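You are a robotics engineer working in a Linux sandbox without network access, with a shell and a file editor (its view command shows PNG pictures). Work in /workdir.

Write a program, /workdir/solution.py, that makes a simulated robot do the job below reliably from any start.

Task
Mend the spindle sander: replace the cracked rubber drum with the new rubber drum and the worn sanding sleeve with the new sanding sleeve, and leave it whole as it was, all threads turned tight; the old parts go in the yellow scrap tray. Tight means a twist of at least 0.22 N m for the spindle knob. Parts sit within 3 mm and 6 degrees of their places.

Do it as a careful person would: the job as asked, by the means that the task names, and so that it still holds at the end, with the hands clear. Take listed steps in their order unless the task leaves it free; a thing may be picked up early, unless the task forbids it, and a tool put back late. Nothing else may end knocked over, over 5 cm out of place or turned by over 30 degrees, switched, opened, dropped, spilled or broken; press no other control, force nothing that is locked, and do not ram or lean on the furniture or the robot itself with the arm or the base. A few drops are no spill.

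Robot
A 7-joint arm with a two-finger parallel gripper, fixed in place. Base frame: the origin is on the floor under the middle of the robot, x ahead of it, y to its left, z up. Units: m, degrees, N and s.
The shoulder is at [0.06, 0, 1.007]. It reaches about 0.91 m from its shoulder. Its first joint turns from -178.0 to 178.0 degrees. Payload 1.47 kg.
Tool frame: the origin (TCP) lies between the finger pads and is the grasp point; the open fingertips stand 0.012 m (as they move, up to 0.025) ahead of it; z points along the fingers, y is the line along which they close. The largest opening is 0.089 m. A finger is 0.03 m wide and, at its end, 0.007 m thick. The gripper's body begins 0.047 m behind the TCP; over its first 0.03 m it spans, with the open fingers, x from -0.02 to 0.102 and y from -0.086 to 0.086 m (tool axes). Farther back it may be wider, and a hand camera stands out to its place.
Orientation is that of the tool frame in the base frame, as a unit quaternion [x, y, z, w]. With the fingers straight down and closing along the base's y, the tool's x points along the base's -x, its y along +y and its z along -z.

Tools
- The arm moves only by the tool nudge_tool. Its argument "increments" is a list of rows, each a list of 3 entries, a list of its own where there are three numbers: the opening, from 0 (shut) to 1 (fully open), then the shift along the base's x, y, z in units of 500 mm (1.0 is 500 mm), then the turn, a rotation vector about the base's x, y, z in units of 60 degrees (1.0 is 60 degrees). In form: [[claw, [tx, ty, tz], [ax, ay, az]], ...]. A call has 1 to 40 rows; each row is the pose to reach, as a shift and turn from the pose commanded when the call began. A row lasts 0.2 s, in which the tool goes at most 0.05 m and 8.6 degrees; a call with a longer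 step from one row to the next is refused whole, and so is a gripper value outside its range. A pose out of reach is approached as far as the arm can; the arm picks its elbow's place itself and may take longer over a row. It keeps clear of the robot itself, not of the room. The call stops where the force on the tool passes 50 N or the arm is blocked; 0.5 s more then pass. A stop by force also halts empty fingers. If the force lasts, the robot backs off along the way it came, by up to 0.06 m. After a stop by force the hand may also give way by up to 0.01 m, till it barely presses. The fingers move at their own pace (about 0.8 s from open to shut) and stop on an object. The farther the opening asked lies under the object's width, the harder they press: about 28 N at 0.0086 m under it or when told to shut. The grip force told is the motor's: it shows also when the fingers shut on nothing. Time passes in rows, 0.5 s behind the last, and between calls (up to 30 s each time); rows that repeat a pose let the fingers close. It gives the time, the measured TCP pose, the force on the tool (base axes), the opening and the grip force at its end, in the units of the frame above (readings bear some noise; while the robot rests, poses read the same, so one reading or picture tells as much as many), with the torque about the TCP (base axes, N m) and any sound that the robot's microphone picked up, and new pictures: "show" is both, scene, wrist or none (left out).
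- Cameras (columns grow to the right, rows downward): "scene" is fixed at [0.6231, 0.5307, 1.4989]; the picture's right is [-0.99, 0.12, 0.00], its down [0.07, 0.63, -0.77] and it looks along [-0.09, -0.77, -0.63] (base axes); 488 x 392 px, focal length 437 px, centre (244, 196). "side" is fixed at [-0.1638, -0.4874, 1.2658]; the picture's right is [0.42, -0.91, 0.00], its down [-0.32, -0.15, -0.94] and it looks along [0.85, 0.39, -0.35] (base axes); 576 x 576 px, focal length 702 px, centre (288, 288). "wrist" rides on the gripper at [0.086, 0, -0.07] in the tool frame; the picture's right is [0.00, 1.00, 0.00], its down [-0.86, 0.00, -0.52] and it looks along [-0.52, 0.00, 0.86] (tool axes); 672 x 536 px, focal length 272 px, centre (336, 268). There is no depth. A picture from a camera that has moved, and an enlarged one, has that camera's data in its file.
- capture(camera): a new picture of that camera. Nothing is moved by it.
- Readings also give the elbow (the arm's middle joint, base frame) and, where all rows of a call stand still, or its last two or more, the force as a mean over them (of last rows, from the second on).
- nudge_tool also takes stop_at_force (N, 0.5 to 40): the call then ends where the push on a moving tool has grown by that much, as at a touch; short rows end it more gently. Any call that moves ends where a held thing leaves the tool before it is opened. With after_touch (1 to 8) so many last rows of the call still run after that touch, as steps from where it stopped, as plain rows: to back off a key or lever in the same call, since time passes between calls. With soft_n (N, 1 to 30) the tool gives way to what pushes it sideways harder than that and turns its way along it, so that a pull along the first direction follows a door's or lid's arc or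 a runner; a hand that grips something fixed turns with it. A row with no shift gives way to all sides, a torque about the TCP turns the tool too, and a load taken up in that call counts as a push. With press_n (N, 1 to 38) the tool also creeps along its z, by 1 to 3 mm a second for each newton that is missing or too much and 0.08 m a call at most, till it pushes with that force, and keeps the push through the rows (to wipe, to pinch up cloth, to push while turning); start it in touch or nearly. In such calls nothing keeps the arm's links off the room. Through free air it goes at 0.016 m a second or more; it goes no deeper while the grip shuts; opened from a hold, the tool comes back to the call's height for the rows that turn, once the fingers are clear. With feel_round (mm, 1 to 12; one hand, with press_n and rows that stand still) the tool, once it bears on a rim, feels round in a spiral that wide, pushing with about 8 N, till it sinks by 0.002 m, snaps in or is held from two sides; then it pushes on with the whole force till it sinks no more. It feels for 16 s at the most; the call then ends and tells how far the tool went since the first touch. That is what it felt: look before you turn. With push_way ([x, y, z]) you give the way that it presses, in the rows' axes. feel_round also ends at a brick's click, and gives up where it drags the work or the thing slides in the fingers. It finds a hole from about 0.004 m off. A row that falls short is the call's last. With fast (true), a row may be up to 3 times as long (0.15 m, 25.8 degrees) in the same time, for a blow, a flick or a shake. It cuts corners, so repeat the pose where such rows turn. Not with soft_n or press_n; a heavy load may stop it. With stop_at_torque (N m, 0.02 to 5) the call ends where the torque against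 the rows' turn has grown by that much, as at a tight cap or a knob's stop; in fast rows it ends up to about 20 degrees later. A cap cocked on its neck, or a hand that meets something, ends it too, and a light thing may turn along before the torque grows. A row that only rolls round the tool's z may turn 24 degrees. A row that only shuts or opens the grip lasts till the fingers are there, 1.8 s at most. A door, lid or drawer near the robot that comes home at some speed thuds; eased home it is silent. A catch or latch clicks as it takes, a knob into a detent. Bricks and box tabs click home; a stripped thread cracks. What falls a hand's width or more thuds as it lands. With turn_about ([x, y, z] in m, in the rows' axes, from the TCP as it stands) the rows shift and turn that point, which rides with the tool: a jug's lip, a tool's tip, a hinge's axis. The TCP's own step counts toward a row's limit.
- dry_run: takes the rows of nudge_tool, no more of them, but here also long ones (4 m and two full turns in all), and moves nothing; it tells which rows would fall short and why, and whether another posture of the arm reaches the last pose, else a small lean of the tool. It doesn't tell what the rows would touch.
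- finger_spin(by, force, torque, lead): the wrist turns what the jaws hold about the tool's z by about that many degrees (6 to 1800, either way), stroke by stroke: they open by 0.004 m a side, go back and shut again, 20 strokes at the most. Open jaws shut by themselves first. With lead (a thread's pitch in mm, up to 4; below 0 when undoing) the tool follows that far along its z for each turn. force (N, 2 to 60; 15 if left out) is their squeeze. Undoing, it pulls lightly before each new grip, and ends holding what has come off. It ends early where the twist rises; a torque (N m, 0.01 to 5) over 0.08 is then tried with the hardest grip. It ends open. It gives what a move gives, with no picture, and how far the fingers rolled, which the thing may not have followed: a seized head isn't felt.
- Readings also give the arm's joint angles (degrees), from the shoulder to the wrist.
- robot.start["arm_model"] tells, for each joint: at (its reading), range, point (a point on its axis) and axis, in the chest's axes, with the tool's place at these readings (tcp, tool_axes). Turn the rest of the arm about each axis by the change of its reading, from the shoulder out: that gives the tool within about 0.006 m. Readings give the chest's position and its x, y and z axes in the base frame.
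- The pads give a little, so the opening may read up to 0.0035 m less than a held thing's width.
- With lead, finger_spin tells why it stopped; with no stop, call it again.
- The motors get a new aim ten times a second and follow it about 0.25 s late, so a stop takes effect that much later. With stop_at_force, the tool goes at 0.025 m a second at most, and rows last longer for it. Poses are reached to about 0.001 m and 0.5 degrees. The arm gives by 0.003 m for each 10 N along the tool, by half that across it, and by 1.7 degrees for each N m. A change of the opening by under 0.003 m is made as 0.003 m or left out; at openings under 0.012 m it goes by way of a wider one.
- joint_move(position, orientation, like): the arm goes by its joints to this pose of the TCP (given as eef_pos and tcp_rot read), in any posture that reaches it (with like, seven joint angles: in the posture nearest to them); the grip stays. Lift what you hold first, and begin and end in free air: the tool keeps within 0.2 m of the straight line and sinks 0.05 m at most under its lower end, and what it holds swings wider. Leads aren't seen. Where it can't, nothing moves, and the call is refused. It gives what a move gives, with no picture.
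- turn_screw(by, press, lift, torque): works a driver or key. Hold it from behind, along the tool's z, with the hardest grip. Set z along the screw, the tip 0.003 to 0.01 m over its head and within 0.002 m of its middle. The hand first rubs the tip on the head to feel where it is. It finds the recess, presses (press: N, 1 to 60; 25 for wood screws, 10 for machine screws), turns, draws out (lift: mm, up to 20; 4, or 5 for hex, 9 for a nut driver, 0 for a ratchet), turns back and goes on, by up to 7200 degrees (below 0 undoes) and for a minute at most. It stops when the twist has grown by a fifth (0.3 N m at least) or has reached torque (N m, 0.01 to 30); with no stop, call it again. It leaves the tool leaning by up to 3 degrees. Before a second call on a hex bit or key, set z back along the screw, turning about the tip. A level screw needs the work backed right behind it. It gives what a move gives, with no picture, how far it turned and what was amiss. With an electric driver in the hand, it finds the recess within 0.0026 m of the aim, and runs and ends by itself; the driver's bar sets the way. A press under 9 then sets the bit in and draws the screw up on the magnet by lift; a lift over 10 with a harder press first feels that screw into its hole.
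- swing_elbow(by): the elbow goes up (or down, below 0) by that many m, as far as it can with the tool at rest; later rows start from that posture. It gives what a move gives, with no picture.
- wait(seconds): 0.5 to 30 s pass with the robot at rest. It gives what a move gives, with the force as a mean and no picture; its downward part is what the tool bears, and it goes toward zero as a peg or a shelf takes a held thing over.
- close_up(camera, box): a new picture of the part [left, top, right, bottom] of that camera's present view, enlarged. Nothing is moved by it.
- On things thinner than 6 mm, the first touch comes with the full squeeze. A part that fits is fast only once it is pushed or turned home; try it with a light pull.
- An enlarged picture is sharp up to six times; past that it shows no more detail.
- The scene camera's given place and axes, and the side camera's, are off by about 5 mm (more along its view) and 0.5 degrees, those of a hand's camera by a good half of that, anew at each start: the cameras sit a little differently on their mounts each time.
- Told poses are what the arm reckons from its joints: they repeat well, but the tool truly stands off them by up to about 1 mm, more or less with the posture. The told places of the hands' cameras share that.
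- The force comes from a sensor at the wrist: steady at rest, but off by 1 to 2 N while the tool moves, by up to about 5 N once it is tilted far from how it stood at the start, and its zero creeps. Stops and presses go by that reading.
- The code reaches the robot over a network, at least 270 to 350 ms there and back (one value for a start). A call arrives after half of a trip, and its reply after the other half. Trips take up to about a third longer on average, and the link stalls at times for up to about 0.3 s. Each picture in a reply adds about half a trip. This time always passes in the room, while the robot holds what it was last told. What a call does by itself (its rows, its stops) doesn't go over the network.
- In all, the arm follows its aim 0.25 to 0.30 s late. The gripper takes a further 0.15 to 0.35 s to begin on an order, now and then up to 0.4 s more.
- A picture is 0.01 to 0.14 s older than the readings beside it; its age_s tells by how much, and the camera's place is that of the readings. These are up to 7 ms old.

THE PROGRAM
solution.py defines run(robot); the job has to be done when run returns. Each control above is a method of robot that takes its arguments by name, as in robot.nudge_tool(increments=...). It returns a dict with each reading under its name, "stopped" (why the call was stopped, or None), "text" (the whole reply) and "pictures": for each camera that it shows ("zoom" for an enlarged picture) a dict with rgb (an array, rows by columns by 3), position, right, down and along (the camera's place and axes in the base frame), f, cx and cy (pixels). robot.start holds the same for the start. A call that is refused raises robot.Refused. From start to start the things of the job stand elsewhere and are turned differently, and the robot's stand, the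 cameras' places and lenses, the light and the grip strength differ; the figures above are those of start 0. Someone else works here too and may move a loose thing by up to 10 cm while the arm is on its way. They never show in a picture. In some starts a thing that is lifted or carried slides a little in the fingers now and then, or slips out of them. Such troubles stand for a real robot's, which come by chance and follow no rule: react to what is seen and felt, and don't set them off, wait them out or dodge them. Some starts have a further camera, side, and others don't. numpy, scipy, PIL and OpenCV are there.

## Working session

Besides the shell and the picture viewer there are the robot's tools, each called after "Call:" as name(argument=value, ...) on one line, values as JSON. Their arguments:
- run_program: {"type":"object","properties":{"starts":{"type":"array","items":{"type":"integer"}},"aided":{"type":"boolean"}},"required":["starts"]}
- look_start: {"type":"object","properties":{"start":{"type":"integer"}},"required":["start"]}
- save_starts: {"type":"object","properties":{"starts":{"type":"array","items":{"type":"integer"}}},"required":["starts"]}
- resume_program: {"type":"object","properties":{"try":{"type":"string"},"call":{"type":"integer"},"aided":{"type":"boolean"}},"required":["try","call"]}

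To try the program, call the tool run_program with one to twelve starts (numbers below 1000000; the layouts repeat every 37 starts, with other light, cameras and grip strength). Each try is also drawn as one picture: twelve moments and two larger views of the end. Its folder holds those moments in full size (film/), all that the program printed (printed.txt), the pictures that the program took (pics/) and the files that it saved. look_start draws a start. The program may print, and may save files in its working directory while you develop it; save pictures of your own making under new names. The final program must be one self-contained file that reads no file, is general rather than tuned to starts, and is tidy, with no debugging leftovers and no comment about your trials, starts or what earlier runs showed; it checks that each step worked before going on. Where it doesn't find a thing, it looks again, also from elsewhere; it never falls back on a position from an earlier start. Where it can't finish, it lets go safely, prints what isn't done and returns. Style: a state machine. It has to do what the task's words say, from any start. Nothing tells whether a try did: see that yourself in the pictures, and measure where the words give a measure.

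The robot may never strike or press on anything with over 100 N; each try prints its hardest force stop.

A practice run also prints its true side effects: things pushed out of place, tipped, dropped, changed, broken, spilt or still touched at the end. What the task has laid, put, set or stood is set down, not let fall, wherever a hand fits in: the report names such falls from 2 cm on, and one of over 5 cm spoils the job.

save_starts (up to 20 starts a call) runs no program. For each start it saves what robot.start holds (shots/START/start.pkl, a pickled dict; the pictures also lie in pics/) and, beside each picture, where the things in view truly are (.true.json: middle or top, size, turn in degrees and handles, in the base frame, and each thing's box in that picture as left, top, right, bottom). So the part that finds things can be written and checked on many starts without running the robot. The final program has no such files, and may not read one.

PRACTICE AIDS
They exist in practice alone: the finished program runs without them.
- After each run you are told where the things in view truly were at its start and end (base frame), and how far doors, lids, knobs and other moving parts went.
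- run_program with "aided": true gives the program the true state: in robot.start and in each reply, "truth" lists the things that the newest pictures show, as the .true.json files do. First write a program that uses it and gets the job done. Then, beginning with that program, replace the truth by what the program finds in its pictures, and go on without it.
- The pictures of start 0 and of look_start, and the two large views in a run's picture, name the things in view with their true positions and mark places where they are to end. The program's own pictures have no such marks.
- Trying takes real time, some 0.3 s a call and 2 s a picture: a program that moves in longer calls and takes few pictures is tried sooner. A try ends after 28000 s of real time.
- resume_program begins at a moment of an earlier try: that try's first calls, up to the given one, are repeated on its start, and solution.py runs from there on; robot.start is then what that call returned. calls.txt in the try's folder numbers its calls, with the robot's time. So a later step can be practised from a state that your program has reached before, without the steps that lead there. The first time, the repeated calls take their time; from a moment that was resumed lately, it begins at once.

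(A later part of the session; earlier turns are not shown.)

```bash
cd /workdir && cat src/40_bench.py src/45_find.py
```

```text
# ---------------------------------------------------------------------------
# The bench: where things are, and where the hand has room
# ---------------------------------------------------------------------------

@dataclass
class Block:
    """A box, widened by `radius` round its third axis. The hand likes to keep `room` from it."""
    centre: np.ndarray
    axes: np.ndarray
    half: tuple
    radius: float = 0.0
    room: float = 0.012

    @classmethod
    def upright(cls, pose, along, across, heights, **more):
        """The box with these ranges along, across and above a pose."""
        ranges = np.array([along, across, heights])
        axes = np.array([level(pose.spin), level(pose.spin + 90.0), UP])
        return cls(pose.offset(*ranges.mean(axis=1)), axes, np.ptp(ranges, axis=1) / 2, **more)

    def distance(self, points):
        beyond = np.maximum(abs((points - self.centre) @ self.axes.T) - self.half, 0.0)
        return np.hypot(np.maximum(np.hypot(beyond[..., 0], beyond[..., 1]) - self.radius, 0.0), beyond[..., 2])


def clearance(blocks, points):
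    return np.min([block.distance(points) for block in blocks], axis=0)


def crowding(blocks, points):
    """0 where the points have all the room they like, infinite where they touch a block."""
    shares = np.array([block.distance(points).min() / block.room for block in blocks])
    return np.inf if shares.min() < 0.1 else float(np.sum(np.maximum(1.0 - shares, 0.0) ** 2))


class Bench:
    """What is known of the things on the bench. The sander's pose is that of its plate: it runs along
    the bench, and across it leads away from the robot."""

    def __init__(self, sander):
        self.sander = sander
        self.leaflet = None
        self.tray = None
        self.parts = {name: self.seat(name) for name in (OLD_DRUM, OLD_SLEEVE, FLANGE, SPACER, KNOB)}

    @property
    def top(self):
        return self.sander.centre[2] - SANDER_HEIGHT

    @property
    def stud_top(self):
        return self.sander.centre[2] + STUD_TOP

    def seat(self, name):
        shape = SHAPES[name]
        return Pose(self.sander.offset(0.0, 0.0, shape.seat + shape.height / 2))

    def on_spindle(self, pose):
        return level_gap(pose.centre, self.sander.centre) < 0.006 and pose.tilt < 20.0

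    @staticmethod
    def over(pose, panel, points, margin=0.0):
        """Which points lie over a level panel, at least the margin inside its edge."""
        away = points - pose.centre
        return ((abs(away @ level(pose.spin)) < panel.length / 2 - margin)
                & (abs(away @ level(pose.spin + 90.0)) < panel.width / 2 - margin))

    def in_tray(self, pose):
        return bool(self.tray and self.over(self.tray, TRAY, pose.centre, 0.008))

    def floor(self, points):
        """The height of what a thing would rest on at these points."""
        heights = np.where(self.over(self.sander, PLATE, points), self.sander.centre[2], self.top)
        return heights + (TRAY_FLOOR * self.over(self.tray, TRAY, points) if self.tray else 0.0)

    def standing(self, name, point):
        return Pose(at_height(point, self.floor(point) + SHAPES[name].height / 2))

    def fixtures(self):
        sander, down = self.sander, -SANDER_HEIGHT
        blocks = [Block.upright(sander, (-2.0, 2.0), (-2.0, 2.0), (-1.0, down), room=0.002),
                  Block.upright(sander, (-0.09, 0.09), (-0.08, 0.08), (down, 0.0), room=0.002),
                  Block.upright(sander, (-0.102, 0.112), (-0.086, 0.082), (down, -0.014)),
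                  Block.upright(sander, (-2.0, 2.0), (0.32, 1.0), (down, 1.0), room=0.02)]
        leaflet, half = self.leaflet, LEAFLET.length / 2
        if not leaflet:
            leaflet, half = Pose(sander.offset(0.0, 0.15, down + 0.132), spin=sander.spin), 1.0
        along = level(leaflet.spin)
        rising = Rot.from_rotvec(LEAFLET.slope * along, degrees=True).apply(level(leaflet.spin + 90.0))
        face = np.cross(along, rising)
        return blocks + [Block(leaflet.centre - 0.1 * face, np.array([along, rising, face]),
                               (half, LEAFLET.width / 2, 0.1), room=0.025)]

    def blocks(self, without=()):
        """Everything that the hand must keep clear of."""
        blocks = self.fixtures()
        blocks.append(Block.upright(self.sander, (0.0, 0.0), (0.0, 0.0), (0.0, STUD_TOP),
                                    radius=SHAFT_RADIUS, room=0.005))
        if self.tray:
            x, y, down = TRAY.length / 2, TRAY.width / 2, (-TRAY_RIM, 0.0)
            for s in (-1, 1):
                blocks.append(Block.upright(self.tray, (s * x, s * x), (-y, y), down, radius=0.002, room=0.006))
                blocks.append(Block.upright(self.tray, (-x, x), (s * y, s * y), down, radius=0.002, room=0.006))
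        for name, pose in self.parts.items():
            if name not in without:
                shape, axes = SHAPES[name], turn_between(UP, pose.axis).as_matrix().T
                blocks.append(Block(pose.centre, axes, (0.0, 0.0, shape.height / 2), shape.radius + shape.lobe,
                                    room=0.002 if self.on_spindle(pose) else 0.012))
        return blocks

    def in_sight(self, eye, points):
        """Which points the sander and the leaflet leave free for this eye."""
        rays = points[:, None] + np.linspace(0.0, 1.0, 30)[:, None] * (eye - points)[:, None]
        return clearance(self.fixtures(), rays).min(axis=1) > 0.0

    def spare_places(self):
        """Points on the plate and beside the sander where a part can wait."""
        corners = grid([-0.064, 0.064], [-0.052, 0.052])
        beside = grid([-0.18, 0.18], [-0.13, -0.065, 0.0])
        return [self.sander.offset(*point) for point in np.vstack([corners, beside])]

    def tray_places(self):
        return [self.tray.offset(*point) for point in grid([0.0, -0.018, 0.018], [-0.034, 0.034])]

    def free_for(self, name, point, spacing):
        return all(level_gap(pose.centre, point) >= spacing or self.on_spindle(pose)
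                   for other, pose in self.parts.items() if other != name)


class Planner:
    """Chooses grips, set-downs and ways that the arm reaches and that keep clear of the bench's things."""

    HEADINGS = np.arange(-135.0, 136.0, 15.0)   # from straight away from the robot
    LEANS = (0.0, 12.0, 20.0, 28.0, 36.0, 44.0)
    TRAVEL_ROOM = 0.012

    def __init__(self, arm, bench):
        self.arm, self.bench = arm, bench

    @staticmethod
    def grip_on(name, pose, heading, lean):
        """The tool's pose with its pads on an upright part."""
        shape, tool = SHAPES[name], Tool.facing(pose.centre, heading, lean)
        corner = (FINGERTIP - PAD) * np.cos(np.radians(lean)) + FINGER_WIDTH / 2 * abs(np.sin(np.radians(lean)))
        height = max(shape.grip_height + FINGERTIP - PAD, 0.003 + corner) - shape.height / 2
        return tool.moved(height * UP - PAD * tool.axes[2])

    @staticmethod
    def bringing(held, target, heading):
        """The tool's pose that stands the held part upright at the target."""
        tool = Tool.facing(target.centre, heading, np.degrees(np.arctan2(held.axis[0], -held.axis[2])))
        return tool.moved(-held.centre @ tool.axes)

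    def hover(self, name, pose, tool):
        """The pose straight above, with the fingertips clear of the part and of the spindle."""
        top = pose.centre[2] + SHAPES[name].underside(pose.axis)
        if self.bench.on_spindle(pose):
            top = max(top, self.bench.stud_top)
        return tool.raised_to(top + 0.012 + FINGERTIP + FINGER_WIDTH / 2 * abs(tool.axes[0][2]))

    def _cost(self, name, pose, tool, blocks):
        """How unwelcome it is to come down from above to this pose at a part."""
        above = self.hover(name, pose, tool)
        if not (self.arm.reaches(tool) and self.arm.reaches(above)):
            return np.inf
        hand = hand_points(SHAPES[name].width + SPARE_OPENING)
        column = [tool.raised_to(z) for z in np.linspace(tool.position[2], above.position[2], 3)]
        eye = above.to_base(np.array([0.086, 0.0, -0.07]))
        hidden = not self.bench.in_sight(eye, pose.centre[None])[0]
        return (crowding(blocks, np.vstack([each.to_base(hand) for each in column])) + 0.3 * hidden
                + 0.0004 * abs(self.arm.roll(tool) - self.arm.roll(self.arm.pose)))

    def _best(self, name, options):
        """The cheapest of the options (pose, tool, extra cost), or None if none is possible."""
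        blocks = self.bench.blocks(without=[name])
        costs = [self._cost(name, pose, tool, blocks) + extra for pose, tool, extra in options]
        return options[int(np.argmin(costs))][:2] if min(costs, default=np.inf) < np.inf else None

    def _headings(self, pose):
        azimuth = self.arm.azimuth(pose.centre)
        return azimuth + (np.array([-90.0, 90.0]) if self.bench.on_spindle(pose) else self.HEADINGS)

    def grip(self, name, pose, leans=LEANS):
        """The best grip on a part, or None. The knob is taken across two of its flats."""
        options = []
        for lean in leans:
            headings = self.arm.azimuth(pose.centre) + self.HEADINGS if lean else self._headings(pose)
            if SHAPES[name].lobe and not self.bench.on_spindle(pose):
                headings = pose.spin + np.arange(0.0, 360.0, 60.0)
            options += [(pose, self.grip_on(name, pose, heading, lean), 0.3 * bool(lean) + 0.005 * lean)
                        for heading in headings]
        best = self._best(name, options)

    def set_down(self, name, held, targets, extras=None):
        """The best of the targets for the held part with the tool's pose there, or None."""
        return self._best(name, [(target, self.bringing(held, target, heading), extra)
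                                 for target, extra in zip(targets, extras or [0.0] * len(targets))
                                 for heading in self._headings(target)])

    def into_tray(self, name, held):
        places = [point for point in self.bench.tray_places() if self.bench.free_for(name, point, 0.045)]
        return self.set_down(name, held, [self.bench.standing(name, point) for point in places],
                             [2.0 * level_gap(point, self.bench.tray.centre) for point in places])

    def aside(self, name, held):
        """A near spare place from which the part can be taken again with the hand upright."""
        bench = self.bench
        targets = [bench.standing(name, point) for point in bench.spare_places()
                   if bench.free_for(name, point, 0.08)
                   and not (bench.tray and bench.over(bench.tray, TRAY, point, -0.04))]
        targets = [target for target in targets if self.grip(name, target, leans=[0.0])]
        return self.set_down(name, held, targets, [3.0 * level_gap(target.centre, self.arm.pose.position)
                                                   + level_gap(target.centre, self.arm.shoulder) for target in targets])

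    def way(self, goal, load=None):
        """The corners of the lowest way to the goal (up, across, down) that keeps clear of everything."""
        arm, blocks = self.arm, self.bench.blocks()
        points = hand_points(arm.opening) if load is None else np.vstack([hand_points(arm.opening), load])

        def room(tools):
            return clearance(blocks, np.vstack([tool.to_base(points) for tool in tools])).min()

        start = arm.aim
        needed = max(min(self.TRAVEL_ROOM, room([start]), room([goal])) - 0.002, 0.001)
        lowest = max(start.position[2], goal.position[2])
        for height in lowest + np.r_[np.arange(0.0, 0.1, 0.015), np.arange(0.1, 0.3, 0.03)]:
            corners = [arm.within_reach(tool.raised_to(height)) for tool in (start, goal)] + [goal]
            path = [tool for a, b in zip([start] + corners, corners) for tool in arm.between(a, b, 0.01)]
            if room(path) >= needed and max(map(arm.overreach, path)) < 0.006:
                return [b for a, b in zip([start] + corners, corners)
                        if np.linalg.norm(b.position - a.position) > 0.002 or b is corners[1]]
        raise Setback("there is no clear way for the hand")


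# ---------------------------------------------------------------------------
# Finding things
# ---------------------------------------------------------------------------

SURE = 0.40     # the score that a match needs in a search
LIKELY = 0.25   # and at a place where the thing is expected


def lobes(shape):
    return spinning(24.0, 12.0) if shape.lobe else []


def find_insert(view, near, reach):
    return match([view], INSERT, Pose(near), sliding(reach, 0.005))


def find_sander(views, centre, azimuth):
    """The plate's pose round the insert, turned so that across it leads away from the robot."""
    found = match(views, PLATE, Pose(centre, spin=azimuth - 90.0), sliding(0.0, 0.001) + spinning(88.0, 2.0))
    if found.score < LIKELY:
        raise Setback("the sander's plate is not seen clearly")
    return Pose(centre, spin=found.pose.spin)


def find_leaflet(views, bench):
    sander = bench.sander
    guess = Pose(sander.offset(0.0, 0.18, 0.132 - SANDER_HEIGHT), spin=sander.spin)
    found = match(views, LEAFLET, guess, [Freedom(0.3, 0.008, shift=level(sander.spin)), Freedom(
        0.08, 0.008, shift=level(sander.spin + 90.0))] + spinning(14.0, 2.0), keep=6)
    return found.pose if found.score > 0.18 else None


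def find_tray(view, bench, near, reach):
    found = match([view], TRAY, Pose(at_height(near, bench.top + TRAY_RIM)),
                  sliding(reach, 0.006) + spinning(87.0, 6.0))
    return found


def find_part(view, bench, name, near, reach, fallen=False):
    """The best match of a part that stands, or if it has fallen also lies, on the bench or the plate."""
    shape, best = SHAPES[name], Match()
    stances = [(UP, lobes(shape))] + [(EAST, [Freedom(84.0, 12.0, tilt=UP)])] * fallen
    for floor in (bench.top, bench.sander.centre[2]):
        def allowed(poses):
            places = poses.centre
            free = [level_gap(places, pose.centre) > 0.02 for other, pose in bench.parts.items() if other != name]
            return np.all([abs(bench.floor(places) - floor) < 0.01, bench.in_sight(view.eye, places), *free], axis=0)

        for axis, turning in stances:
            guess = Pose(at_height(near, floor + shape.underside(axis)), axis)
            best = max(best, match([view], shape, guess, sliding(reach, 0.0035) + turning, allowed))
    return best


def measure_resting(view, name, guess):
    """A close measure of a part that rests near the guess."""
    shape = SHAPES[name]
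    turning = [Freedom(9.0, 3.0, tilt=UP)] if 45.0 < guess.tilt < 135.0 else lobes(shape)
    return match([view], shape, guess, sliding(0.009, 0.001) + turning)


def measure_on_spindle(view, name, seat):
    """A close measure of how high a part sits on the spindle."""
    shape = SHAPES[name]
    play = [replace(freedom, toll=0.01) for freedom in sliding(0.0005, 0.0005)]
    return match([view], shape, replace(seat, centre=seat.centre + 0.006 * UP),
                 [Freedom(0.012, 0.001, shift=UP)] + play + lobes(shape))


def measure_held(view, name, guess, tool):
    """A close measure of a part in the fingers, where it can slide and tip between the pads."""
    shape, closing = SHAPES[name], tool.axes[1]
    return match([view], shape, guess,
                 [Freedom(0.012, 0.0012, shift=guess.axis, toll=0.002),
                  Freedom(0.006, 0.0012, shift=np.cross(closing, guess.axis), toll=0.004),
                  Freedom(0.0, 0.0004, shift=closing, toll=0.004),
                  Freedom(14.0, 2.0, tilt=closing, toll=0.004)] + lobes(shape))
```

```bash
cd /workdir && cat src/50_repair.py
```

```text
# ---------------------------------------------------------------------------
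# The job, as a state machine
# ---------------------------------------------------------------------------

class State(Enum):
    LOCATE = auto()     # find the sander
    SURVEY = auto()     # measure it, the camera and the things round it
    UNSCREW = auto()    # turn the knob off its thread
    SEARCH = auto()     # look for the step's part
    PICK = auto()
    LIFT = auto()
    PLACE = auto()
    VERIFY = auto()     # see where the part has come to rest
    TIGHTEN = auto()
    INSPECT = auto()    # see that the whole job holds
    RECOVER = auto()    # get the hand free after a setback
    GIVE_UP = auto()
    RETREAT = auto()
    END = auto()


class Goal(Enum):
    ASIDE = "set aside"
    TRAY = "put in the scrap tray"
    SPINDLE = "fitted on the spindle"


STEPS = [(KNOB, Goal.ASIDE), (SPACER, Goal.ASIDE), (FLANGE, Goal.ASIDE),
         (OLD_SLEEVE, Goal.TRAY), (OLD_DRUM, Goal.TRAY),
         (NEW_DRUM, Goal.SPINDLE), (NEW_SLEEVE, Goal.SPINDLE),
         (FLANGE, Goal.SPINDLE), (SPACER, Goal.SPINDLE), (KNOB, Goal.SPINDLE)]

# Views of the insert: the hand's heading from straight away from the robot, its lean and its distance.
SURVEY_POSES = [(-90.0, 0.0, 0.29), (-90.0, 0.0, 0.165), (-90.0, -20.0, 0.2), (0.0, 20.0, 0.19),
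                (90.0, 22.0, 0.19), (90.0, -20.0, 0.2), (90.0, 0.0, 0.165), (90.0, 0.0, 0.29)]

MOST_SETBACKS = 8       # in one step
TIGHT_TORQUE = 0.5      # N m at the wrist; the thread keeps well over the 0.22 that is asked
SEATED = 0.0025         # how far from its seat a fitted part may be found


class Repair:
    def __init__(self, robot):
        self.robot, self.arm = robot, Arm(robot)
        self.insert = self.bench = self.planner = None
        self.steps = list(STEPS)
        self.held = None            # the pose, in the tool frame, of the part in the fingers
        self.last_seen = None       # where the step's part was last known to be
        self.knob_free = False
        self.setbacks = 0

    def run(self):
        state = State.LOCATE
        while state is not State.END:
            try:
                state = getattr(self, state.name.lower())()
            except (Setback, self.robot.Refused) as setback:
                print(f"{state.name}, {self.name}: {setback}")
                state = self.after_setback(state)

    def after_setback(self, state):
        self.setbacks += 1
        if state is State.RETREAT:
            return State.END
        if state is State.GIVE_UP:
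            return State.RETREAT
        if self.setbacks > MOST_SETBACKS:
            return State.GIVE_UP
        return State.LOCATE if state in (State.LOCATE, State.SURVEY) else State.RECOVER

    @property
    def name(self):
        return self.steps[0][0] if self.steps else KNOB

    @property
    def goal(self):
        return self.steps[0][1] if self.steps else Goal.SPINDLE

    @property
    def shape(self):
        return SHAPES[self.name]

    @property
    def carried(self):
        return self.arm.pose.carry(self.held)

    # -- getting about and looking --

    def travel(self, goal):
        load = self.shape.surface(self.held) if self.arm.holding else None
        for corner in self.planner.way(goal, load):
            self.arm.move(corner)

    def is_at(self, tool):
        pose = self.arm.pose
        return (np.linalg.norm(pose.position - tool.position) < 0.004
                and np.degrees((pose.turn * tool.turn.inv()).magnitude()) < 8.0)

    def look_at(self, pose, margin=0.01):
        points = self.shape.surface(pose)
        return self.arm.look_at(np.vstack([points + margin * way for way in np.vstack([np.eye(3), -np.eye(3)])]))

    def look_down_on(self, point, side):
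        """A wide view from above a point, with the camera to one side of the hand."""
        heading = self.arm.azimuth(point) + side
        above = at_height(point, self.bench.sander.centre[2] + 0.19) - 0.04 * level(heading)
        self.travel(self.arm.within_reach(Tool.facing(above, heading)))
        return self.arm.look()

    def viewpoints(self, first):
        """Where to look from, and with the camera on which side, beginning over the given point."""
        sander, side = self.bench.sander, np.copysign(90.0, -self.arm.roll(self.arm.pose))
        others = [sander.offset(*point) for point in grid([-0.22, 0.0, 0.2], [-0.12, 0.08])]
        points = [first] + sorted(others, key=lambda point: level_gap(point, first))
        return [(point, each) for point in points for each in (side, -side)]

    def update_neighbours(self, view):
        """Notes where the tray and the loose parts now are, as far as the view shows them near the hand."""
        bench, hand = self.bench, self.arm.pose.position
        if bench.tray and level_gap(bench.tray.centre, hand) < 0.2:
            found = find_tray(view, bench, bench.tray.centre, 0.12)
            if found.score > SURE:
                bench.tray = found.pose
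        for name, pose in list(bench.parts.items()):
            if name in (NEW_DRUM, NEW_SLEEVE) and not bench.on_spindle(pose) and level_gap(pose.centre, hand) < 0.2:
                found = find_part(view, bench, name, pose.centre, 0.12)
                if found.score > SURE:
                    bench.parts[name] = found.pose

    def seek_tray(self):
        bench = self.bench
        for point, side in self.viewpoints(bench.tray.centre if bench.tray else bench.sander.offset(-0.2, -0.05)):
            found = find_tray(self.look_down_on(point, side), bench, point, 0.2)
            if found.score > SURE:
                bench.tray = found.pose
                return
        raise Setback("the scrap tray is not to be seen")

    def check_grip(self):
        """Measures how the part sits in the fingers, for it may have slid."""
        tool, guess = self.arm.pose, self.carried
        found = measure_held(self.look_at(guess, 0.012), self.name, guess, tool)
        if found.score > LIKELY and (np.linalg.norm(found.pose.centre - guess.centre) > 0.0012
                                     or angle_between(found.pose.axis, guess.axis) > 2.0):
            self.held = tool.relate(found.pose)

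    # -- states --

    def locate(self):
        arm = self.arm
        everywhere = at_height(arm.shoulder, USUAL_PLATE_HEIGHT)
        pictures = self.robot.start["pictures"]
        if self.setbacks:
            pictures = {name: self.robot.capture(camera=name)["pictures"][name] for name in pictures}
        found = max(find_insert(View(picture), everywhere, 0.85) for picture in pictures.values())
        for turn in (0.0, 50.0, -50.0, 100.0, -100.0):
            if found.score > SURE:
                break
            arm.unfold(turn)
            found = find_insert(arm.look(), everywhere, 0.85)
        if found.score <= SURE:
            raise Setback("the sander is not to be seen")
        self.insert = found.pose.centre
        return State.SURVEY

    def survey(self):
        arm, azimuth = self.arm, self.arm.azimuth(self.insert)
        arm.unfold(azimuth)
        views = [arm.look()]
        found = find_insert(views[0], self.insert, 0.08)
        if found.score < LIKELY:
            raise Setback("the sander is not where it seemed to be")
        centre = found.pose.centre
        self.bench = bench = Bench(find_sander(views, centre, azimuth))
        self.planner = Planner(arm, bench)
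        surroundings = centre + 0.044 * INSERT.CIRCLE
        close_views = [arm.look_at(surroundings)]
        for side, lean, distance in SURVEY_POSES:
            tool = Tool.facing(centre, azimuth + side, lean)
            self.travel(arm.within_reach(tool.moved(-distance * tool.axes[2])))
            close_views.append(arm.look_at(surroundings))
            if distance > 0.25:
                views.append(arm.look())
        arm.mount, centre = calibrate(close_views, centre)
        for view in views:
            view.remount(arm.mount)

        self.bench = bench = Bench(find_sander(views, centre, azimuth))
        self.planner = Planner(arm, bench)
        bench.leaflet = find_leaflet(views, bench)
        found = max(find_tray(view, bench, centre, 0.4) for view in views)
        bench.tray = found.pose if found.score > SURE else None
        for name in (NEW_DRUM, NEW_SLEEVE):
            found = max(find_part(view, bench, name, centre, 0.35) for view in views)
            if found.score > SURE:
                bench.parts[name] = found.pose
        self.setbacks = 0
        return State.UNSCREW

    def reach_for_knob(self):
        """Puts the open fingers round the knob on its thread."""
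        pose = self.bench.parts[KNOB]
        tool = self.choose_grip(pose)
        self.arm.set_opening(self.shape.width + SPARE_OPENING)
        self.travel(self.planner.hover(KNOB, pose, tool))
        self.come_down(tool)

    def unscrew(self):
        arm = self.arm
        self.reach_for_knob()
        held = arm.pose.relate(self.bench.parts[KNOB])
        for _ in range(6):
            arm.spin(-1080.0, force=30.0, torque=1.0)
            if arm.reply["grip_force"] > 2.0 and abs(arm.reply["opening"] - self.shape.width) < 0.005:
                self.knob_free = True
                self.close_on(arm.pose.carry(held))
                return State.LIFT
        raise Setback("the knob does not come off")

    def search(self):
        bench, name = self.bench, self.name
        bench.parts.pop(name, None)
        first = bench.sander.offset(0.18, 0.0) if self.last_seen is None else self.last_seen
        for point, side in self.viewpoints(first):
            view = self.look_down_on(point, side)
            self.update_neighbours(view)
            found = find_part(view, bench, name, point, 0.17, fallen=True)
            if level_gap(point, bench.sander.centre) < 0.06:
                seat = bench.seat(name)
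                found = max(found, measure_on_spindle(self.look_at(seat, 0.02), name, seat))
            if found.score > SURE:
                bench.parts[name] = found.pose
                return State.PICK
        raise Setback("it is not to be seen")

    def choose_grip(self, pose):
        """A grip with which the part can also be brought to its goal."""
        planner, name = self.planner, self.name
        leans = planner.LEANS
        if self.goal is Goal.TRAY:
            fitting = [lean for lean in leans
                       if planner.into_tray(name, planner.grip_on(name, pose, 0.0, lean).relate(pose))]
            leans = fitting or leans
        tool = planner.grip(name, pose, leans)
        if not tool:
            raise Setback("there is no room to grip it")
        return tool

    def come_down(self, tool):
        self.arm.settle(tool.raised_to(self.arm.pose.position[2]))
        if self.arm.probe(tool, force=6.0, step=0.005):
            raise Setback("the fingers met something")
        self.arm.settle(tool)

    def close_on(self, pose):
        arm, shape = self.arm, self.shape
        arm.set_opening(shape.width - shape.squeeze)
        if not arm.grips() or abs(arm.reply["opening"] - shape.width) > 0.005:
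            raise Setback("it is not between the fingers")
        held, flat = arm.pose.relate(pose), np.array([1.0, 0.0, 1.0])
        self.held = Pose(held.centre * flat, unit(held.axis * flat), held.spin)
        self.bench.parts.pop(self.name)
        arm.holding = True

    def pick(self):
        bench, name = self.bench, self.name
        if self.goal is Goal.TRAY and not bench.tray:
            self.seek_tray()
        if name not in bench.parts:
            return State.SEARCH
        self.arm.set_opening(self.shape.width + SPARE_OPENING)
        for looks in range(5):
            pose = bench.parts[name]
            self.last_seen = pose.centre
            tool = self.choose_grip(pose)
            above = self.planner.hover(name, pose, tool)
            if looks and self.is_at(above):
                break
            self.travel(above)
            if bench.on_spindle(pose):
                break
            self.update_neighbours(self.arm.look())
            if level_gap(bench.parts[name].centre, pose.centre) < 0.008:
                found = measure_resting(self.look_at(pose), name, pose)
                if found.score < LIKELY:
                    raise Setback("it is no longer where it was")
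                bench.parts[name] = found.pose
        self.come_down(tool)
        self.close_on(pose)
        return State.LIFT

    def clear_height(self, pose):
        """The height of its middle at which a carried part is well clear of what lies under this pose."""
        bench = self.bench
        under = bench.stud_top if bench.on_spindle(pose) else bench.floor(pose.centre)
        if bench.in_tray(pose):
            under = bench.top + TRAY_RIM
        return under + 0.014 + self.shape.underside(pose.axis)

    def lift(self):
        pose = self.carried
        rise = self.clear_height(pose) - pose.centre[2]
        if rise > 0.002 and self.arm.probe(self.arm.pose.moved(rise * UP), force=30.0, step=0.005):
            raise Setback("it sticks")
        self.check_grip()
        return State.PLACE

    def choose_target(self):
        """Where the held part goes next: to its goal, or aside if this grip is not fit for that."""
        planner, name, held = self.planner, self.name, self.held
        choice = None
        if self.goal is Goal.TRAY:
            choice = planner.into_tray(name, held)
        elif self.goal is Goal.SPINDLE and angle_between(held.axis, -UP) < 8.0:
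            choice = planner.set_down(name, held, [self.bench.seat(name)])
        choice = choice or planner.aside(name, held)
        if not choice:
            raise Setback("there is no room to set it down")
        return choice

    def place(self):
        arm, bench = self.arm, self.bench
        for looks in range(5):
            target, tool = self.choose_target()
            above = tool.moved((self.clear_height(target) - target.centre[2]) * UP)
            if looks and self.is_at(above):
                break
            self.travel(above)
            if not bench.on_spindle(target):
                self.update_neighbours(arm.look())
            self.check_grip()
        arm.settle(above)
        if bench.on_spindle(target):
            self.slide_on(target, tool)
        else:
            self.set_on(target, tool)
        bench.parts[self.name] = self.carried
        self.last_seen = target.centre
        arm.set_opening(self.shape.width + SPARE_OPENING)
        return State.TIGHTEN if self.name == KNOB and bench.on_spindle(target) else State.VERIFY

    def set_on(self, target, tool):
        """Lowers the part till it rests."""
        touched = self.arm.probe(tool.moved(-0.008 * UP), force=3.0, step=0.002)
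        if not touched or self.carried.centre[2] - target.centre[2] > 0.012:
            raise Setback("it does not come to rest where it should")

    def slide_on(self, seat, tool):
        """Lowers the part over the spindle, and feels for the way in where it catches."""
        arm = self.arm
        rest = seat.centre[2] + (THREAD_RUN if self.name == KNOB else 0.0)
        for radius_mm in (3, 3, 5, 0):
            bottom = tool.position[2] + rest - seat.centre[2] - 0.004
            arm.probe(arm.aim.raised_to(bottom), force=4.0)
            if self.carried.centre[2] - rest < SEATED:
                return
            if radius_mm:
                arm.feel_down(radius_mm)
        raise Setback("it does not go down on the spindle")

    def rise_from(self, pose):
        above = self.planner.hover(self.name, pose, self.arm.aim)
        if above.position[2] > self.arm.aim.position[2]:
            self.arm.move(self.arm.within_reach(above), step=0.015)

    def verify(self):
        bench, name = self.bench, self.name
        pose = bench.parts[name]
        self.rise_from(pose)
        if bench.on_spindle(pose):
            found = measure_on_spindle(self.look_at(pose), name, bench.seat(name))
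        else:
            self.update_neighbours(self.arm.look())
            pose = bench.standing(name, pose.centre)
            found = measure_resting(self.look_at(pose), name, pose)
        if found.score < LIKELY:
            raise Setback("it is not where it was set down")
        bench.parts[name] = pose = found.pose
        reached = {Goal.ASIDE: not bench.on_spindle(pose), Goal.TRAY: bench.in_tray(pose),
                   Goal.SPINDLE: np.linalg.norm(pose.centre - bench.seat(name).centre) < SEATED}[self.goal]
        if reached:
            print(f"The {name} is {self.goal.value}.")
            self.steps.pop(0)
            self.setbacks, self.last_seen = 0, None
        else:
            self.setbacks += 1
        if self.setbacks > MOST_SETBACKS:
            return State.GIVE_UP
        return State.PICK if self.steps else State.INSPECT

    def tighten(self):
        arm, bench = self.arm, self.bench
        pose = Pose(at_height(bench.sander.centre, bench.parts[KNOB].centre[2]))
        arm.settle(self.planner.grip_on(KNOB, pose, arm.pose.heading, 0.0))
        for _ in range(4):
            if arm.spin(900.0, force=20.0, torque=TIGHT_TORQUE):
                bench.parts[KNOB] = bench.seat(KNOB)
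                return State.VERIFY
        raise Setback("the knob does not turn tight")

    def inspect(self):
        return State.RETREAT

    def recover(self):
        arm = self.arm
        if arm.holding:
            arm.move(arm.within_reach(arm.pose.moved(0.01 * UP)), step=0.01)
            return State.LIFT
        if self.name not in self.bench.parts:
            self.last_seen = arm.pose.position
        arm.set_opening(self.shape.width + SPARE_OPENING)
        arm.move(arm.within_reach(arm.pose.moved(0.06 * UP)), step=0.015)
        return State.SEARCH if self.knob_free else State.UNSCREW

    def give_up(self):
        for name, goal in self.steps:
            print(f"Not done: the {name} is not {goal.value}.")
        if self.arm.holding:
            choice = self.planner.aside(self.name, self.held)
            if choice:
                target, tool = choice
                self.travel(tool.moved((self.clear_height(target) - target.centre[2]) * UP))
                self.set_on(target, tool)
                self.arm.set_opening(self.shape.width + SPARE_OPENING)
        return State.RETREAT

    def retreat(self):
        arm = self.arm
        if self.bench:
            azimuth = arm.azimuth(self.bench.sander.centre)
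            self.travel(Tool.facing(arm.shoulder + 0.4 * level(azimuth) + 0.12 * UP,
                                    azimuth - np.copysign(90.0, arm.roll(arm.pose))))
        return State.END


def run(robot):
    Repair(robot).run()
```

```bash
cd /workdir && ls runs | tail -8; ls runs/015_start1 | head -20; grep -v "MOVED\|find_part\|insert_rim" runs/015_start1/log.txt | grep "^   M\|PRINT\|CAL" | cut -c1-220 | head -70
```

```text
014_start32
014_start34
014_start6
014_start7
015_start0
015_start1
015_start20
015_start34
calls.txt
film
film.png
log.txt
m001.jpg
m002.jpg
m003.jpg
m004.jpg
m005.jpg
m015.jpg
m017.jpg
m018.jpg
m019.jpg
m020.jpg
m022.jpg
m023.jpg
m024.jpg
m026.jpg
m027.jpg
m028.jpg
   M1 v[0] find_insert insert s0.56 c0.75 at[ 0.4789 -0.3983  0.824 ] d[ 418.9 -398.3    0. ] tilt0.0 dt0.0 spin0  0.3s
   M2 v[0] find_insert insert s0.62 c0.77 at[ 0.4874 -0.4037  0.824 ] d[ 427.4 -403.7    0. ] tilt0.0 dt0.0 spin0  0.3s
   M3 v[0] find_insert insert s0.60 c0.69 at[ 0.4729 -0.4105  0.824 ] d[ 412.9 -410.5    0. ] tilt0.0 dt0.0 spin0  0.3s
   M4 v[2] find_insert insert s0.62 c0.74 at[ 0.4871 -0.4001  0.824 ] d[-0.4  3.7  0. ] tilt0.0 dt0.0 spin0  0.1s
   M5 v[2] find_sander plate s0.73 c0.88 at[ 0.4866 -0.3999  0.824 ] d[-0.4  0.2  0. ] tilt0.0 dt0.0 spin-135  0.0s
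   CAL [ 0.81 -2.63  1.67] [ 0.08 -0.02 -0.01] [ 0.48359 -0.40065  0.82404] [-0.41 -0.65  0.04]
   M15 v[2, 7, 29] find_sander plate s0.66 c0.88 at[ 0.4839 -0.4004  0.824 ] d[0.3 0.2 0. ] tilt0.0 dt0.0 spin-135  0.2s
   M16 v[2, 7, 29] find_leaflet sander leaflet s0.18 c0.68 at[ 0.6996 -0.4143  0.872 ] d[ 88.7 113.6   0. ] tilt0.0 dt0.0 spin-134 err[-15.4  12.7  -1. ] truetilt 0 0.9s
   M17 v[2] find_tray scrap tray s0.73 c1.00 at[ 0.5475 -0.2299  0.77  ] d[ 63.9 170.8   0. ] tilt0.0 dt0.0 spin68 err[-3.5 -2.9 15. ] truetilt 0 1.0s
   M18 v[7] find_tray scrap tray s0.69 c0.96 at[ 0.5473 -0.2306  0.77  ] d[ 63.8 170.1   0. ] tilt0.0 dt0.0 spin68 err[-3.7 -3.6 15. ] truetilt 0 1.1s
   M19 v[29] find_tray scrap tray s0.43 c0.69 at[ 0.5482 -0.2298  0.77  ] d[ 64.6 170.9   0. ] tilt0.0 dt0.0 spin67 err[-2.8 -2.8 15. ] truetilt 0 1.1s
   M29 v[42] measure_held spindle knob s0.39 c1.00 at[ 0.4841 -0.4008  0.9522] d[ 0.2 -1.4 -0.9] tilt0.7 dt0.0 spin84 err[ 0.1 -1.8 -0.8] truetilt 0 0.4s
   M30 v[45] find_tray scrap tray s0.47 c0.88 at[ 0.5488 -0.2282  0.77  ] d[1.3 1.6 0. ] tilt0.0 dt0.0 spin68 err[-2.2 -1.2 15. ] truetilt 0 0.3s
   M31 v[46] measure_held spindle knob s0.48 c1.00 at[ 0.4926 -0.3186  0.8492] d[ 0.2  0.1 -0.4] tilt0.2 dt0.1 spin65 err[-0.4 -1.6 -0.8] truetilt 1 0.4s
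   M32 v[51] find_tray scrap tray s0.54 c0.88 at[ 0.5484 -0.229   0.77  ] d[-0.4 -0.8  0. ] tilt0.0 dt0.0 spin68 err[-2.6 -2.  15. ] truetilt 0 0.3s
   M33 v[52] measure_resting spindle knob s0.40 c1.00 at[ 0.492 -0.318  0.835] d[0.1 0.6 0. ] tilt0.0 dt0.0 spin5 err[-1. -1.  0.] truetilt 0 0.2s
PRINT The spindle knob is set aside.
   M34 v[64] measure_held spindle spacer s0.54 c1.00 at[ 0.4828 -0.4026  0.9463] d[-0.9 -2.2 -3.3] tilt1.9 dt1.8 spin0 err[-2.2 -2.6 -2.7] truetilt 0 0.2s
   M36 v[68] measure_held spindle spacer s0.55 c1.00 at[ 0.4017 -0.4087  0.8469] d[0.2 0.1 1.1] tilt0.0 dt0.1 spin-7 err[-2.3 -2.7 -2.1] truetilt 2 0.2s
   M39 v[74] measure_resting spindle spacer s0.33 c1.00 at[ 0.4032 -0.4078  0.832 ] d[1.4 1.4 0. ] tilt0.0 dt0.0 spin0 err[-0.8 -0.8  0. ] truetilt 0 0.1s
PRINT The spindle spacer is set aside.
   M40 v[83] measure_held top flange s0.39 c0.72 at[ 0.4835 -0.4015  0.9459] d[ 0.2 -1.1 -0.6] tilt1.5 dt1.5 spin0 err[-1.5 -1.5 -1.1] truetilt 0 0.2s
   M42 v[87] measure_held top flange s0.36 c0.60 at[ 0.4752 -0.4822  0.8427] d[-0.3 -0.2 -0.4] tilt0.2 dt0.1 spin-6 err[-0.8 -2.2 -1.3] truetilt 2 0.2s
   M44 v[96] measure_resting top flange s0.24 c1.00 at[ 0.4756 -0.482   0.8295] d[0.1 1.3 0. ] tilt0.0 dt0.0 spin0 err[-0.4 -1.   0.5] truetilt 0 0.1s
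PRINT VERIFY, top flange: it is not where it was set down
   M51 v[106] measure_resting top flange s0.25 c1.00 at[ 0.4756 -0.4821  0.8295] d[0.7 0.5 0. ] tilt0.0 dt0.0 spin0 err[-0.4 -1.1  0.5] truetilt 0 0.1s
PRINT PICK, top flange: it is no longer where it was
   M58 v[116] measure_resting top flange s0.25 c1.00 at[ 0.4755 -0.4824  0.8295] d[0.8 0.3 0. ] tilt0.0 dt0.0 spin0 err[-0.5 -1.4  0.5] truetilt 0 0.1s
   M59 v[122] measure_held top flange s0.36 c0.71 at[ 0.475  -0.4836  0.8428] d[-0.2 -1.6 -0.7] tilt1.5 dt1.5 spin0 err[-1.  -1.6 -1.2] truetilt 0 0.2s
   M61 v[125] measure_held top flange s0.36 c0.57 at[ 0.4749 -0.4825  0.8432] d[-0.6  0.4 -1. ] tilt0.2 dt0.1 spin0 err[-1.1 -1.5 -1.8] truetilt 1 0.2s
   M63 v[131] measure_resting top flange s0.23 c1.00 at[ 0.4769 -0.482   0.8295] d[1.7 0.6 0. ] tilt0.0 dt0.0 spin0 err[-0.1 -1.   0.5] truetilt 0 0.1s
PRINT VERIFY, top flange: it is not where it was set down
   M70 v[141] measure_resting top flange s0.25 c1.00 at[ 0.4767 -0.4817  0.8295] d[1.  0.5 0. ] tilt0.0 dt0.0 spin0 err[-0.3 -0.7  0.5] truetilt 0 0.1s
   M71 v[149] measure_held top flange s0.35 c0.62 at[ 0.4757 -0.4828  0.8421] d[-0.6 -1.6 -1.2] tilt1.6 dt1.6 spin0 err[-1.3 -1.8 -0.9] truetilt 0 0.2s
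   M73 v[152] measure_held top flange s0.36 c0.61 at[ 0.4753 -0.4826  0.844 ] d[ 0.2  0.5 -0.3] tilt0.3 dt0.0 spin-0 err[-0.7 -1.6 -1. ] truetilt 2 0.2s
   M75 v[159] measure_resting top flange s0.23 c1.00 at[ 0.4762 -0.4815  0.8295] d[0.8 1.2 0. ] tilt0.0 dt0.0 spin0 err[-0.8 -0.5  0.5] truetilt 0 0.1s
PRINT VERIFY, top flange: it is not where it was set down
   M82 v[169] measure_resting top flange s0.23 c1.00 at[ 0.4764 -0.4818  0.8295] d[1.  0.3 0. ] tilt0.0 dt0.0 spin0 err[-0.6 -0.8  0.5] truetilt 0 0.1s
PRINT PICK, top flange: it is no longer where it was
   M89 v[179] measure_resting top flange s0.23 c1.00 at[ 0.4762 -0.4816  0.8295] d[0.7 0.3 0. ] tilt0.0 dt0.0 spin0 err[-0.8 -0.6  0.5] truetilt 0 0.1s
PRINT PICK, top flange: it is no longer where it was
   M96 v[189] measure_resting top flange s0.25 c1.00 at[ 0.4761 -0.4816  0.8295] d[0.6 0.7 0. ] tilt0.0 dt0.0 spin0 err[-0.9 -0.6  0.5] truetilt 0 0.1s
PRINT PICK, top flange: it is no longer where it was
   M103 v[199] measure_resting top flange s0.25 c1.00 at[ 0.4762 -0.4819  0.8295] d[0.9 0.3 0. ] tilt0.0 dt0.0 spin0 err[-0.8 -0.9  0.5] truetilt 0 0.1s
PRINT PICK, top flange: it is no longer where it was
   M110 v[209] measure_resting top flange s0.25 c1.00 at[ 0.4763 -0.4818  0.8295] d[0.7 0.2 0. ] tilt0.0 dt0.0 spin0 err[-0.7 -0.8  0.5] truetilt 0 0.1s
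PRINT PICK, top flange: it is no longer where it was
PRINT Not done: the top flange is not set aside.
PRINT Not done: the worn sanding sleeve is not put in the scrap tray.
PRINT Not done: the cracked rubber drum is not put in the scrap tray.
PRINT Not done: the new rubber drum is not fitted on the spindle.
PRINT Not done: the new sanding sleeve is not fitted on the spindle.
PRINT Not done: the top flange is not fitted on the spindle.
PRINT Not done: the spindle spacer is not fitted on the spindle.
PRINT Not done: the spindle knob is not fitted on the spindle.
```

```bash
cd /workdir && grep -v "MOVED\|find_part\|insert_rim\|find_tray" runs/015_start34/log.txt | grep "^   M\|PRINT\|CAL" | cut -c1-200 | head -90
```

```text
   M1 v[0] find_insert insert s0.57 c0.72 at[0.232  0.5846 0.824 ] d[171.9 584.7   0. ] tilt0.0 dt0.0 spin0  0.4s
   M2 v[0] find_insert insert s0.20 c0.21 at[0.2313 0.5955 0.824 ] d[171.2 595.6   0. ] tilt0.0 dt0.0 spin0  0.3s
   M3 v[0] find_insert insert s0.58 c0.74 at[0.2158 0.6116 0.824 ] d[155.7 611.7   0. ] tilt0.0 dt0.0 spin0  0.3s
   M4 v[2] find_insert insert s0.63 c0.73 at[0.2232 0.5928 0.824 ] d[  7.3 -18.8   0. ] tilt0.0 dt0.0 spin0  0.1s
   M5 v[2] find_sander plate s0.70 c0.84 at[0.2233 0.5921 0.824 ] d[ 0.1 -0.7  0. ] tilt0.0 dt0.0 spin-45  0.0s
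   CAL [ 1.09 -0.15  6.04] [ 0.32 -0.16  0.07] [0.22314 0.58984 0.8241 ] [ 0.14 -0.16  0.1 ]
   M15 v[2, 7, 29] find_sander plate s0.70 c0.81 at[0.2231 0.5899 0.8241] d[-0.   0.1  0. ] tilt0.0 dt0.0 spin-45  0.2s
   M16 v[2, 7, 29] find_leaflet sander leaflet s0.21 c0.39 at[0.3024 0.7815 0.8721] d[-48.5  64.9   0. ] tilt0.0 dt0.0 spin-43 err[-16.6 -10.5  -0.9] truetilt 0 1.0s
   M30 v[45] measure_held spindle knob s0.55 c1.00 at[0.2239 0.5893 0.9512] d[ 1.1 -0.9 -1.5] tilt0.3 dt0.4 spin-286 err[ 0.9 -0.7  0.2] truetilt 0 0.4s
   M33 v[49] measure_held spindle knob s0.56 c1.00 at[0.141  0.5994 0.8487] d[ 0.5  0.8 -0.2] tilt0.1 dt0.1 spin-323 err[ 1.  -0.6 -0.3] truetilt 0 0.4s
   M36 v[58] measure_resting spindle knob s0.52 c1.00 at[0.142  0.5996 0.8351] d[0.6 0.8 0. ] tilt0.0 dt0.0 spin-23 err[ 1.  -0.4  0.1] truetilt 0 0.2s
PRINT The spindle knob is set aside.
   M37 v[71] measure_held spindle spacer s0.64 c1.00 at[0.2246 0.5896 0.947 ] d[ 2.1 -1.  -2.1] tilt1.2 dt1.2 spin0 err[ 2.6 -1.4 -2. ] truetilt 0 0.2s
   M41 v[75] measure_held spindle spacer s0.64 c1.00 at[0.3046 0.5812 0.8462] d[-0.2  0.1  0.2] tilt0.0 dt0.0 spin-7 err[ 2.6 -1.8 -1.8] truetilt 1 0.2s
   M44 v[81] measure_resting spindle spacer s0.48 c1.00 at[0.3031 0.5822 0.8321] d[-2.5  1.1  0. ] tilt0.0 dt0.0 spin0 err[ 0.1 -0.8  0.1] truetilt 0 0.1s
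PRINT The spindle spacer is set aside.
   M45 v[93] measure_held top flange s0.61 c1.00 at[0.2238 0.5887 0.9451] d[ 1.  -1.3 -1.3] tilt0.8 dt0.8 spin0 err[ 1.8 -1.3 -0.9] truetilt 0 0.2s
   M48 v[97] measure_held top flange s0.55 c1.00 at[0.2152 0.672  0.8441] d[-0.1 -0.4 -0.5] tilt0.4 dt0.4 spin-12 err[ 1.2 -1.  -0.9] truetilt 1 0.2s
   M51 v[103] measure_resting top flange s0.34 c1.00 at[0.2138 0.6729 0.8296] d[-1.3  1.4  0. ] tilt0.0 dt0.0 spin0 err[-0.2 -0.1  0.6] truetilt 0 0.1s
PRINT The top flange is set aside.
   M52 v[113] measure_held worn sanding sleeve s0.44 c1.00 at[0.2235 0.5894 0.9701] d[ 0.2 -0.4 -0.1] tilt0.2 dt0.2 spin0 err[ 0.5 -0.6  0.1] truetilt 0 0.3s
   M54 v[117] measure_held worn sanding sleeve s0.55 c1.00 at[0.0113 0.7474 0.8117] d[ 0.7 -0.7 -1.4] tilt0.4 dt0.3 spin-26 err[ 0.3 -1.6 -2.3] truetilt 0 0.3s
   M56 v[120] measure_held worn sanding sleeve s0.56 c1.00 at[0.0081 0.7522 0.8138] d[ 0.5 -0.  -0.5] tilt0.1 dt0.2 spin-40 err[ 0.1 -0.8 -2.2] truetilt 0 0.3s
   M58 v[130] measure_resting worn sanding sleeve s0.70 c1.00 at[0.0074 0.7534 0.7735] d[-0.1  0.9  0. ] tilt0.0 dt0.0 spin0 err[ 0.4 -0.6 -0.5] truetilt 0 0.1s
PRINT The worn sanding sleeve is put in the scrap tray.
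   M59 v[140] measure_held cracked rubber drum s0.51 c1.00 at[0.2242 0.589  0.9698] d[ 0.5 -1.1 -0.6] tilt0.8 dt0.9 spin0 err[ 0.2 -1.  -1.2] truetilt 0 0.2s
   M63 v[144] measure_held cracked rubber drum s0.47 c1.00 at[0.3033 0.4169 0.7837] d[ 0.3 -0.2  0.3] tilt0.2 dt0.0 spin-15 err[ 0.3 -1.1 -1.3] truetilt 1 0.3s
   M67 v[153] measure_resting cracked rubber drum s0.59 c1.00 at[0.304  0.4159 0.7696] d[0.3 0.  0. ] tilt0.0 dt0.0 spin0 err[ 1.  -1.1 -0.4] truetilt 0 0.1s
   M71 v[157] measure_resting cracked rubber drum s0.59 c1.00 at[0.3039 0.416  0.7696] d[-0.1  0.1  0. ] tilt0.0 dt0.0 spin0 err[ 0.9 -1.  -0.4] truetilt 0 0.1s
   M72 v[164] measure_held cracked rubber drum s0.39 c1.00 at[0.3019 0.4066 0.7752] d[-1.7 -9.  -7.8] tilt9.0 dt9.0 spin0 err[-2.1 -9.4 -8.8] truetilt 1 0.2s
   M74 v[169] measure_held cracked rubber drum s0.39 c1.00 at[0.0506 0.8043 0.8147] d[-0.2 -0.1  2. ] tilt2.7 dt2.8 spin16 err[ 0.6 -8.7 -8.3] truetilt 9 0.3s
   M76 v[179] measure_resting cracked rubber drum s0.15 c1.00 at[0.0415 0.8141 0.7736] d[-9.   8.9  0. ] tilt0.0 dt0.0 spin0 err[-8.5 -5.9 -0.4] truetilt 0 0.1s
PRINT VERIFY, cracked rubber drum: it is not where it was set down
   M93 v[195] measure_resting cracked rubber drum s0.40 c1.00 at[0.0496 0.818  0.7696] d[ 1.3 -3.5  0. ] tilt0.0 dt0.0 spin0 err[-0.4 -2.  -4.4] truetilt 0 0.1s
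   M95 v[198] measure_resting cracked rubber drum s0.41 c1.00 at[0.0498 0.8183 0.7696] d[0.2 0.3 0. ] tilt0.0 dt0.0 spin0 err[-0.2 -1.7 -4.4] truetilt 0 0.1s
   M96 v[207] measure_held cracked rubber drum s0.41 c1.00 at[0.0495 0.8174 0.8137] d[ 0.4 -1.3  0.1] tilt0.5 dt0.4 spin0 err[ 0.5 -2.6 -4.3] truetilt 0 0.2s
   M98 v[210] measure_held cracked rubber drum s0.37 c1.00 at[0.0523 0.8006 0.8135] d[-0.8 -2.3  0.3] tilt4.3 dt4.5 spin-15 err[-0.7 -5.4 -4.5] truetilt 1 0.2s
   M100 v[217] measure_resting cracked rubber drum s0.67 c1.00 at[0.0542 0.8086 0.7736] d[1.9 6.7 0. ] tilt0.0 dt0.0 spin0 err[ 0.2 -0.4 -0.4] truetilt 0 0.1s
PRINT The cracked rubber drum is put in the scrap tray.
   M103 v[223] measure_resting new rubber drum s0.27 c1.00 at[0.1877 0.4756 0.7696] d[-0.2 -0.3  0. ] tilt0.0 dt0.0 spin0 err[-0.3 -0.4 -0.4] truetilt 0 0.1s
   M104 v[234] measure_held new rubber drum s0.28 c1.00 at[0.1844 0.4712 0.7801] d[-3.2 -4.6 -3.9] tilt1.2 dt1.2 spin0 err[-3.6 -4.8 -3.9] truetilt 0 0.2s
   M105 v[237] measure_held new rubber drum s0.44 c1.00 at[0.2234 0.59   0.9702] d[ 0.4 -0.1  0.2] tilt0.3 dt0.3 spin-61 err[-5.6  1.  -4.8] truetilt 1 0.3s
PRINT PLACE, new rubber drum: it does not go down on the spindle
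   M106 v[248] measure_held new rubber drum s0.54 c1.00 at[0.2238 0.5889 0.9779] d[ 4.7 -1.5  7.3] tilt4.0 dt3.3 spin-61 err[-0.2 -0.1 -1.1] truetilt 5 0.2s
   M107 v[251] measure_held new rubber drum s0.59 c1.00 at[0.2237 0.5898 0.9703] d[ 0.3 -0.2 -0.3] tilt0.4 dt0.2 spin-61 err[-0.3 -0.2 -0.7] truetilt 1 0.2s
   M108 v[259] measure_on_spindle new rubber drum s0.69 c1.00 at[0.2235 0.5897 0.8567] d[ 0.3 -0.1 -5.9] tilt0.0 dt0.0 spin0 err[ 0.5 -0.3 -0.3] truetilt 0 0.2s
PRINT The new rubber drum is fitted on the spindle.
PRINT PICK, new sanding sleeve: it is no longer where it was
   M115 v[274] measure_resting new sanding sleeve s0.71 c1.00 at[0.3614 0.4178 0.7695] d[0.2 0.3 0. ] tilt0.0 dt0.0 spin0 err[ 0.4 -0.2 -0.5] truetilt 0 0.1s
   M116 v[280] measure_held new sanding sleeve s0.58 c1.00 at[0.3601 0.4185 0.7825] d[-1.3  0.5 -1.7] tilt0.4 dt0.4 spin-0 err[-0.9  0.5 -1.5] truetilt 0 0.3s
   M117 v[283] measure_held new sanding sleeve s0.54 c1.00 at[0.223  0.5895 0.97  ] d[-0.7 -0.5 -0.4] tilt0.3 dt0.3 spin20 err[-1.  -0.5 -2. ] truetilt 1 0.2s
   M118 v[292] measure_on_spindle new sanding sleeve s0.68 c1.00 at[0.2236 0.5898 0.8565] d[ 0.5 -0.1 -6. ] tilt0.0 dt0.0 spin0 err[ 0.6 -0.2 -0.5] truetilt 0 0.2s
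PRINT The new sanding sleeve is fitted on the spindle.
   M119 v[297] measure_resting top flange s0.34 c1.00 at[0.2145 0.6726 0.8296] d[ 0.7 -0.3  0. ] tilt0.0 dt0.0 spin0 err[ 0.5 -0.4  0.6] truetilt 0 0.1s
   M120 v[306] measure_held top flange s0.53 c1.00 at[0.2132 0.6727 0.8424] d[-1.4  0.1 -0.7] tilt1.2 dt1.2 spin0 err[-0.8 -0.3 -0.6] truetilt 0 0.2s
   M121 v[309] measure_held top flange s0.57 c1.00 at[0.2228 0.5894 0.9462] d[-0.6  0.1 -0.3] tilt0.4 dt0.2 spin12 err[-0.2 -0.6 -0.8] truetilt 1 0.2s
   M122 v[314] measure_on_spindle top flange s0.47 c1.00 at[0.2229 0.5898 0.8914] d[-0.3 -0.1 -7.2] tilt0.0 dt0.0 spin0 err[-0.1 -0.2 -0.6] truetilt 0 0.2s
PRINT The top flange is fitted on the spindle.
   M123 v[319] measure_resting spindle spacer s0.44 c1.00 at[0.3037 0.582  0.8321] d[ 0.6 -0.2  0. ] tilt0.0 dt0.0 spin0 err[ 0.7 -1.   0.1] truetilt 0 0.1s
   M124 v[328] measure_held spindle spacer s0.57 c1.00 at[0.3015 0.5822 0.8438] d[-2.   0.2 -2. ] tilt1.4 dt1.4 spin0 err[-1.5  0.2 -2.2] truetilt 0 0.2s
   M125 v[331] measure_held spindle spacer s0.58 c1.00 at[0.2225 0.59   0.9498] d[-0.8  0.2  0.8] tilt0.1 dt0.1 spin7 err[-1.5 -0.  -2.2] truetilt 2 0.2s
   M126 v[336] measure_on_spindle spindle spacer s0.43 c0.81 at[0.2229 0.59   0.9047] d[-0.3  0.1 -7.4] tilt0.0 dt0.0 spin0 err[-0.1 -0.  -1.3] truetilt 0 0.1s
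PRINT The spindle spacer is fitted on the spindle.
   M127 v[341] measure_resting spindle knob s0.48 c1.00 at[0.1419 0.5995 0.8351] d[-0.1 -0.1  0. ] tilt0.0 dt0.0 spin-22 err[ 0.9 -0.5  0.1] truetilt 0 0.2s
   M128 v[348] measure_held spindle knob s0.54 c1.00 at[0.1421 0.5984 0.8491] d[ 0.3 -1.2 -0.8] tilt0.2 dt0.0 spin-23 err[ 0.1 -1.6  0.1] truetilt 0 0.5s
   M129 v[351] measure_held spindle knob s0.47 c1.00 at[0.2248 0.5905 0.952 ] d[ 1.6  0.5 -0.1] tilt0.4 dt0.1 spin-76 err[-0.2 -0.5 -1. ] truetilt 0 0.4s
   M130 v[366] measure_on_spindle spindle knob s0.44 c1.00 at[0.223  0.5899 0.9246] d[-0.1  0.1 -6.5] tilt0.0 dt0.0 spin7 err[ 0.  -0.1 -0.4] truetilt 0 0.2s
PRINT The spindle knob is fitted on the spindle.
```

```bash
cd /workdir && mkdir -p v && python3 mont.py v/a.png 3 0.8 runs/015_start1/m044.jpg runs/015_start1/m042.jpg runs/015_start1/m039.jpg runs/015_start1/m036.jpg runs/015_start34/m072.jpg runs/015_start34/m104.jpg; cat mont.py
```

```text
import sys,numpy as np
from PIL import Image, ImageDraw
def mont(files,out,cols,scale=1.0,labels=None):
    ims=[Image.open(f).convert('RGB') if isinstance(f,str) else Image.fromarray(f) for f in files]
    w=int(max(i.width for i in ims)*scale);h=int(max(i.height for i in ims)*scale)
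    rows=(len(ims)+cols-1)//cols
    M=Image.new('RGB',(w*cols,h*rows))
    for k,i in enumerate(ims):
        i=i.resize((int(i.width*scale),int(i.height*scale)),Image.LANCZOS)
        ImageDraw.Draw(i).text((3,3),str(labels[k] if labels else k),fill=(255,0,0))
        M.paste(i,((k%cols)*w,(k//cols)*h))
    M.save(out)
if __name__=='__main__':
    mont(sys.argv[4:],sys.argv[1],int(sys.argv[2]),float(sys.argv[3]),[f.split('/')[-1] for f in sys.argv[4:]])
```

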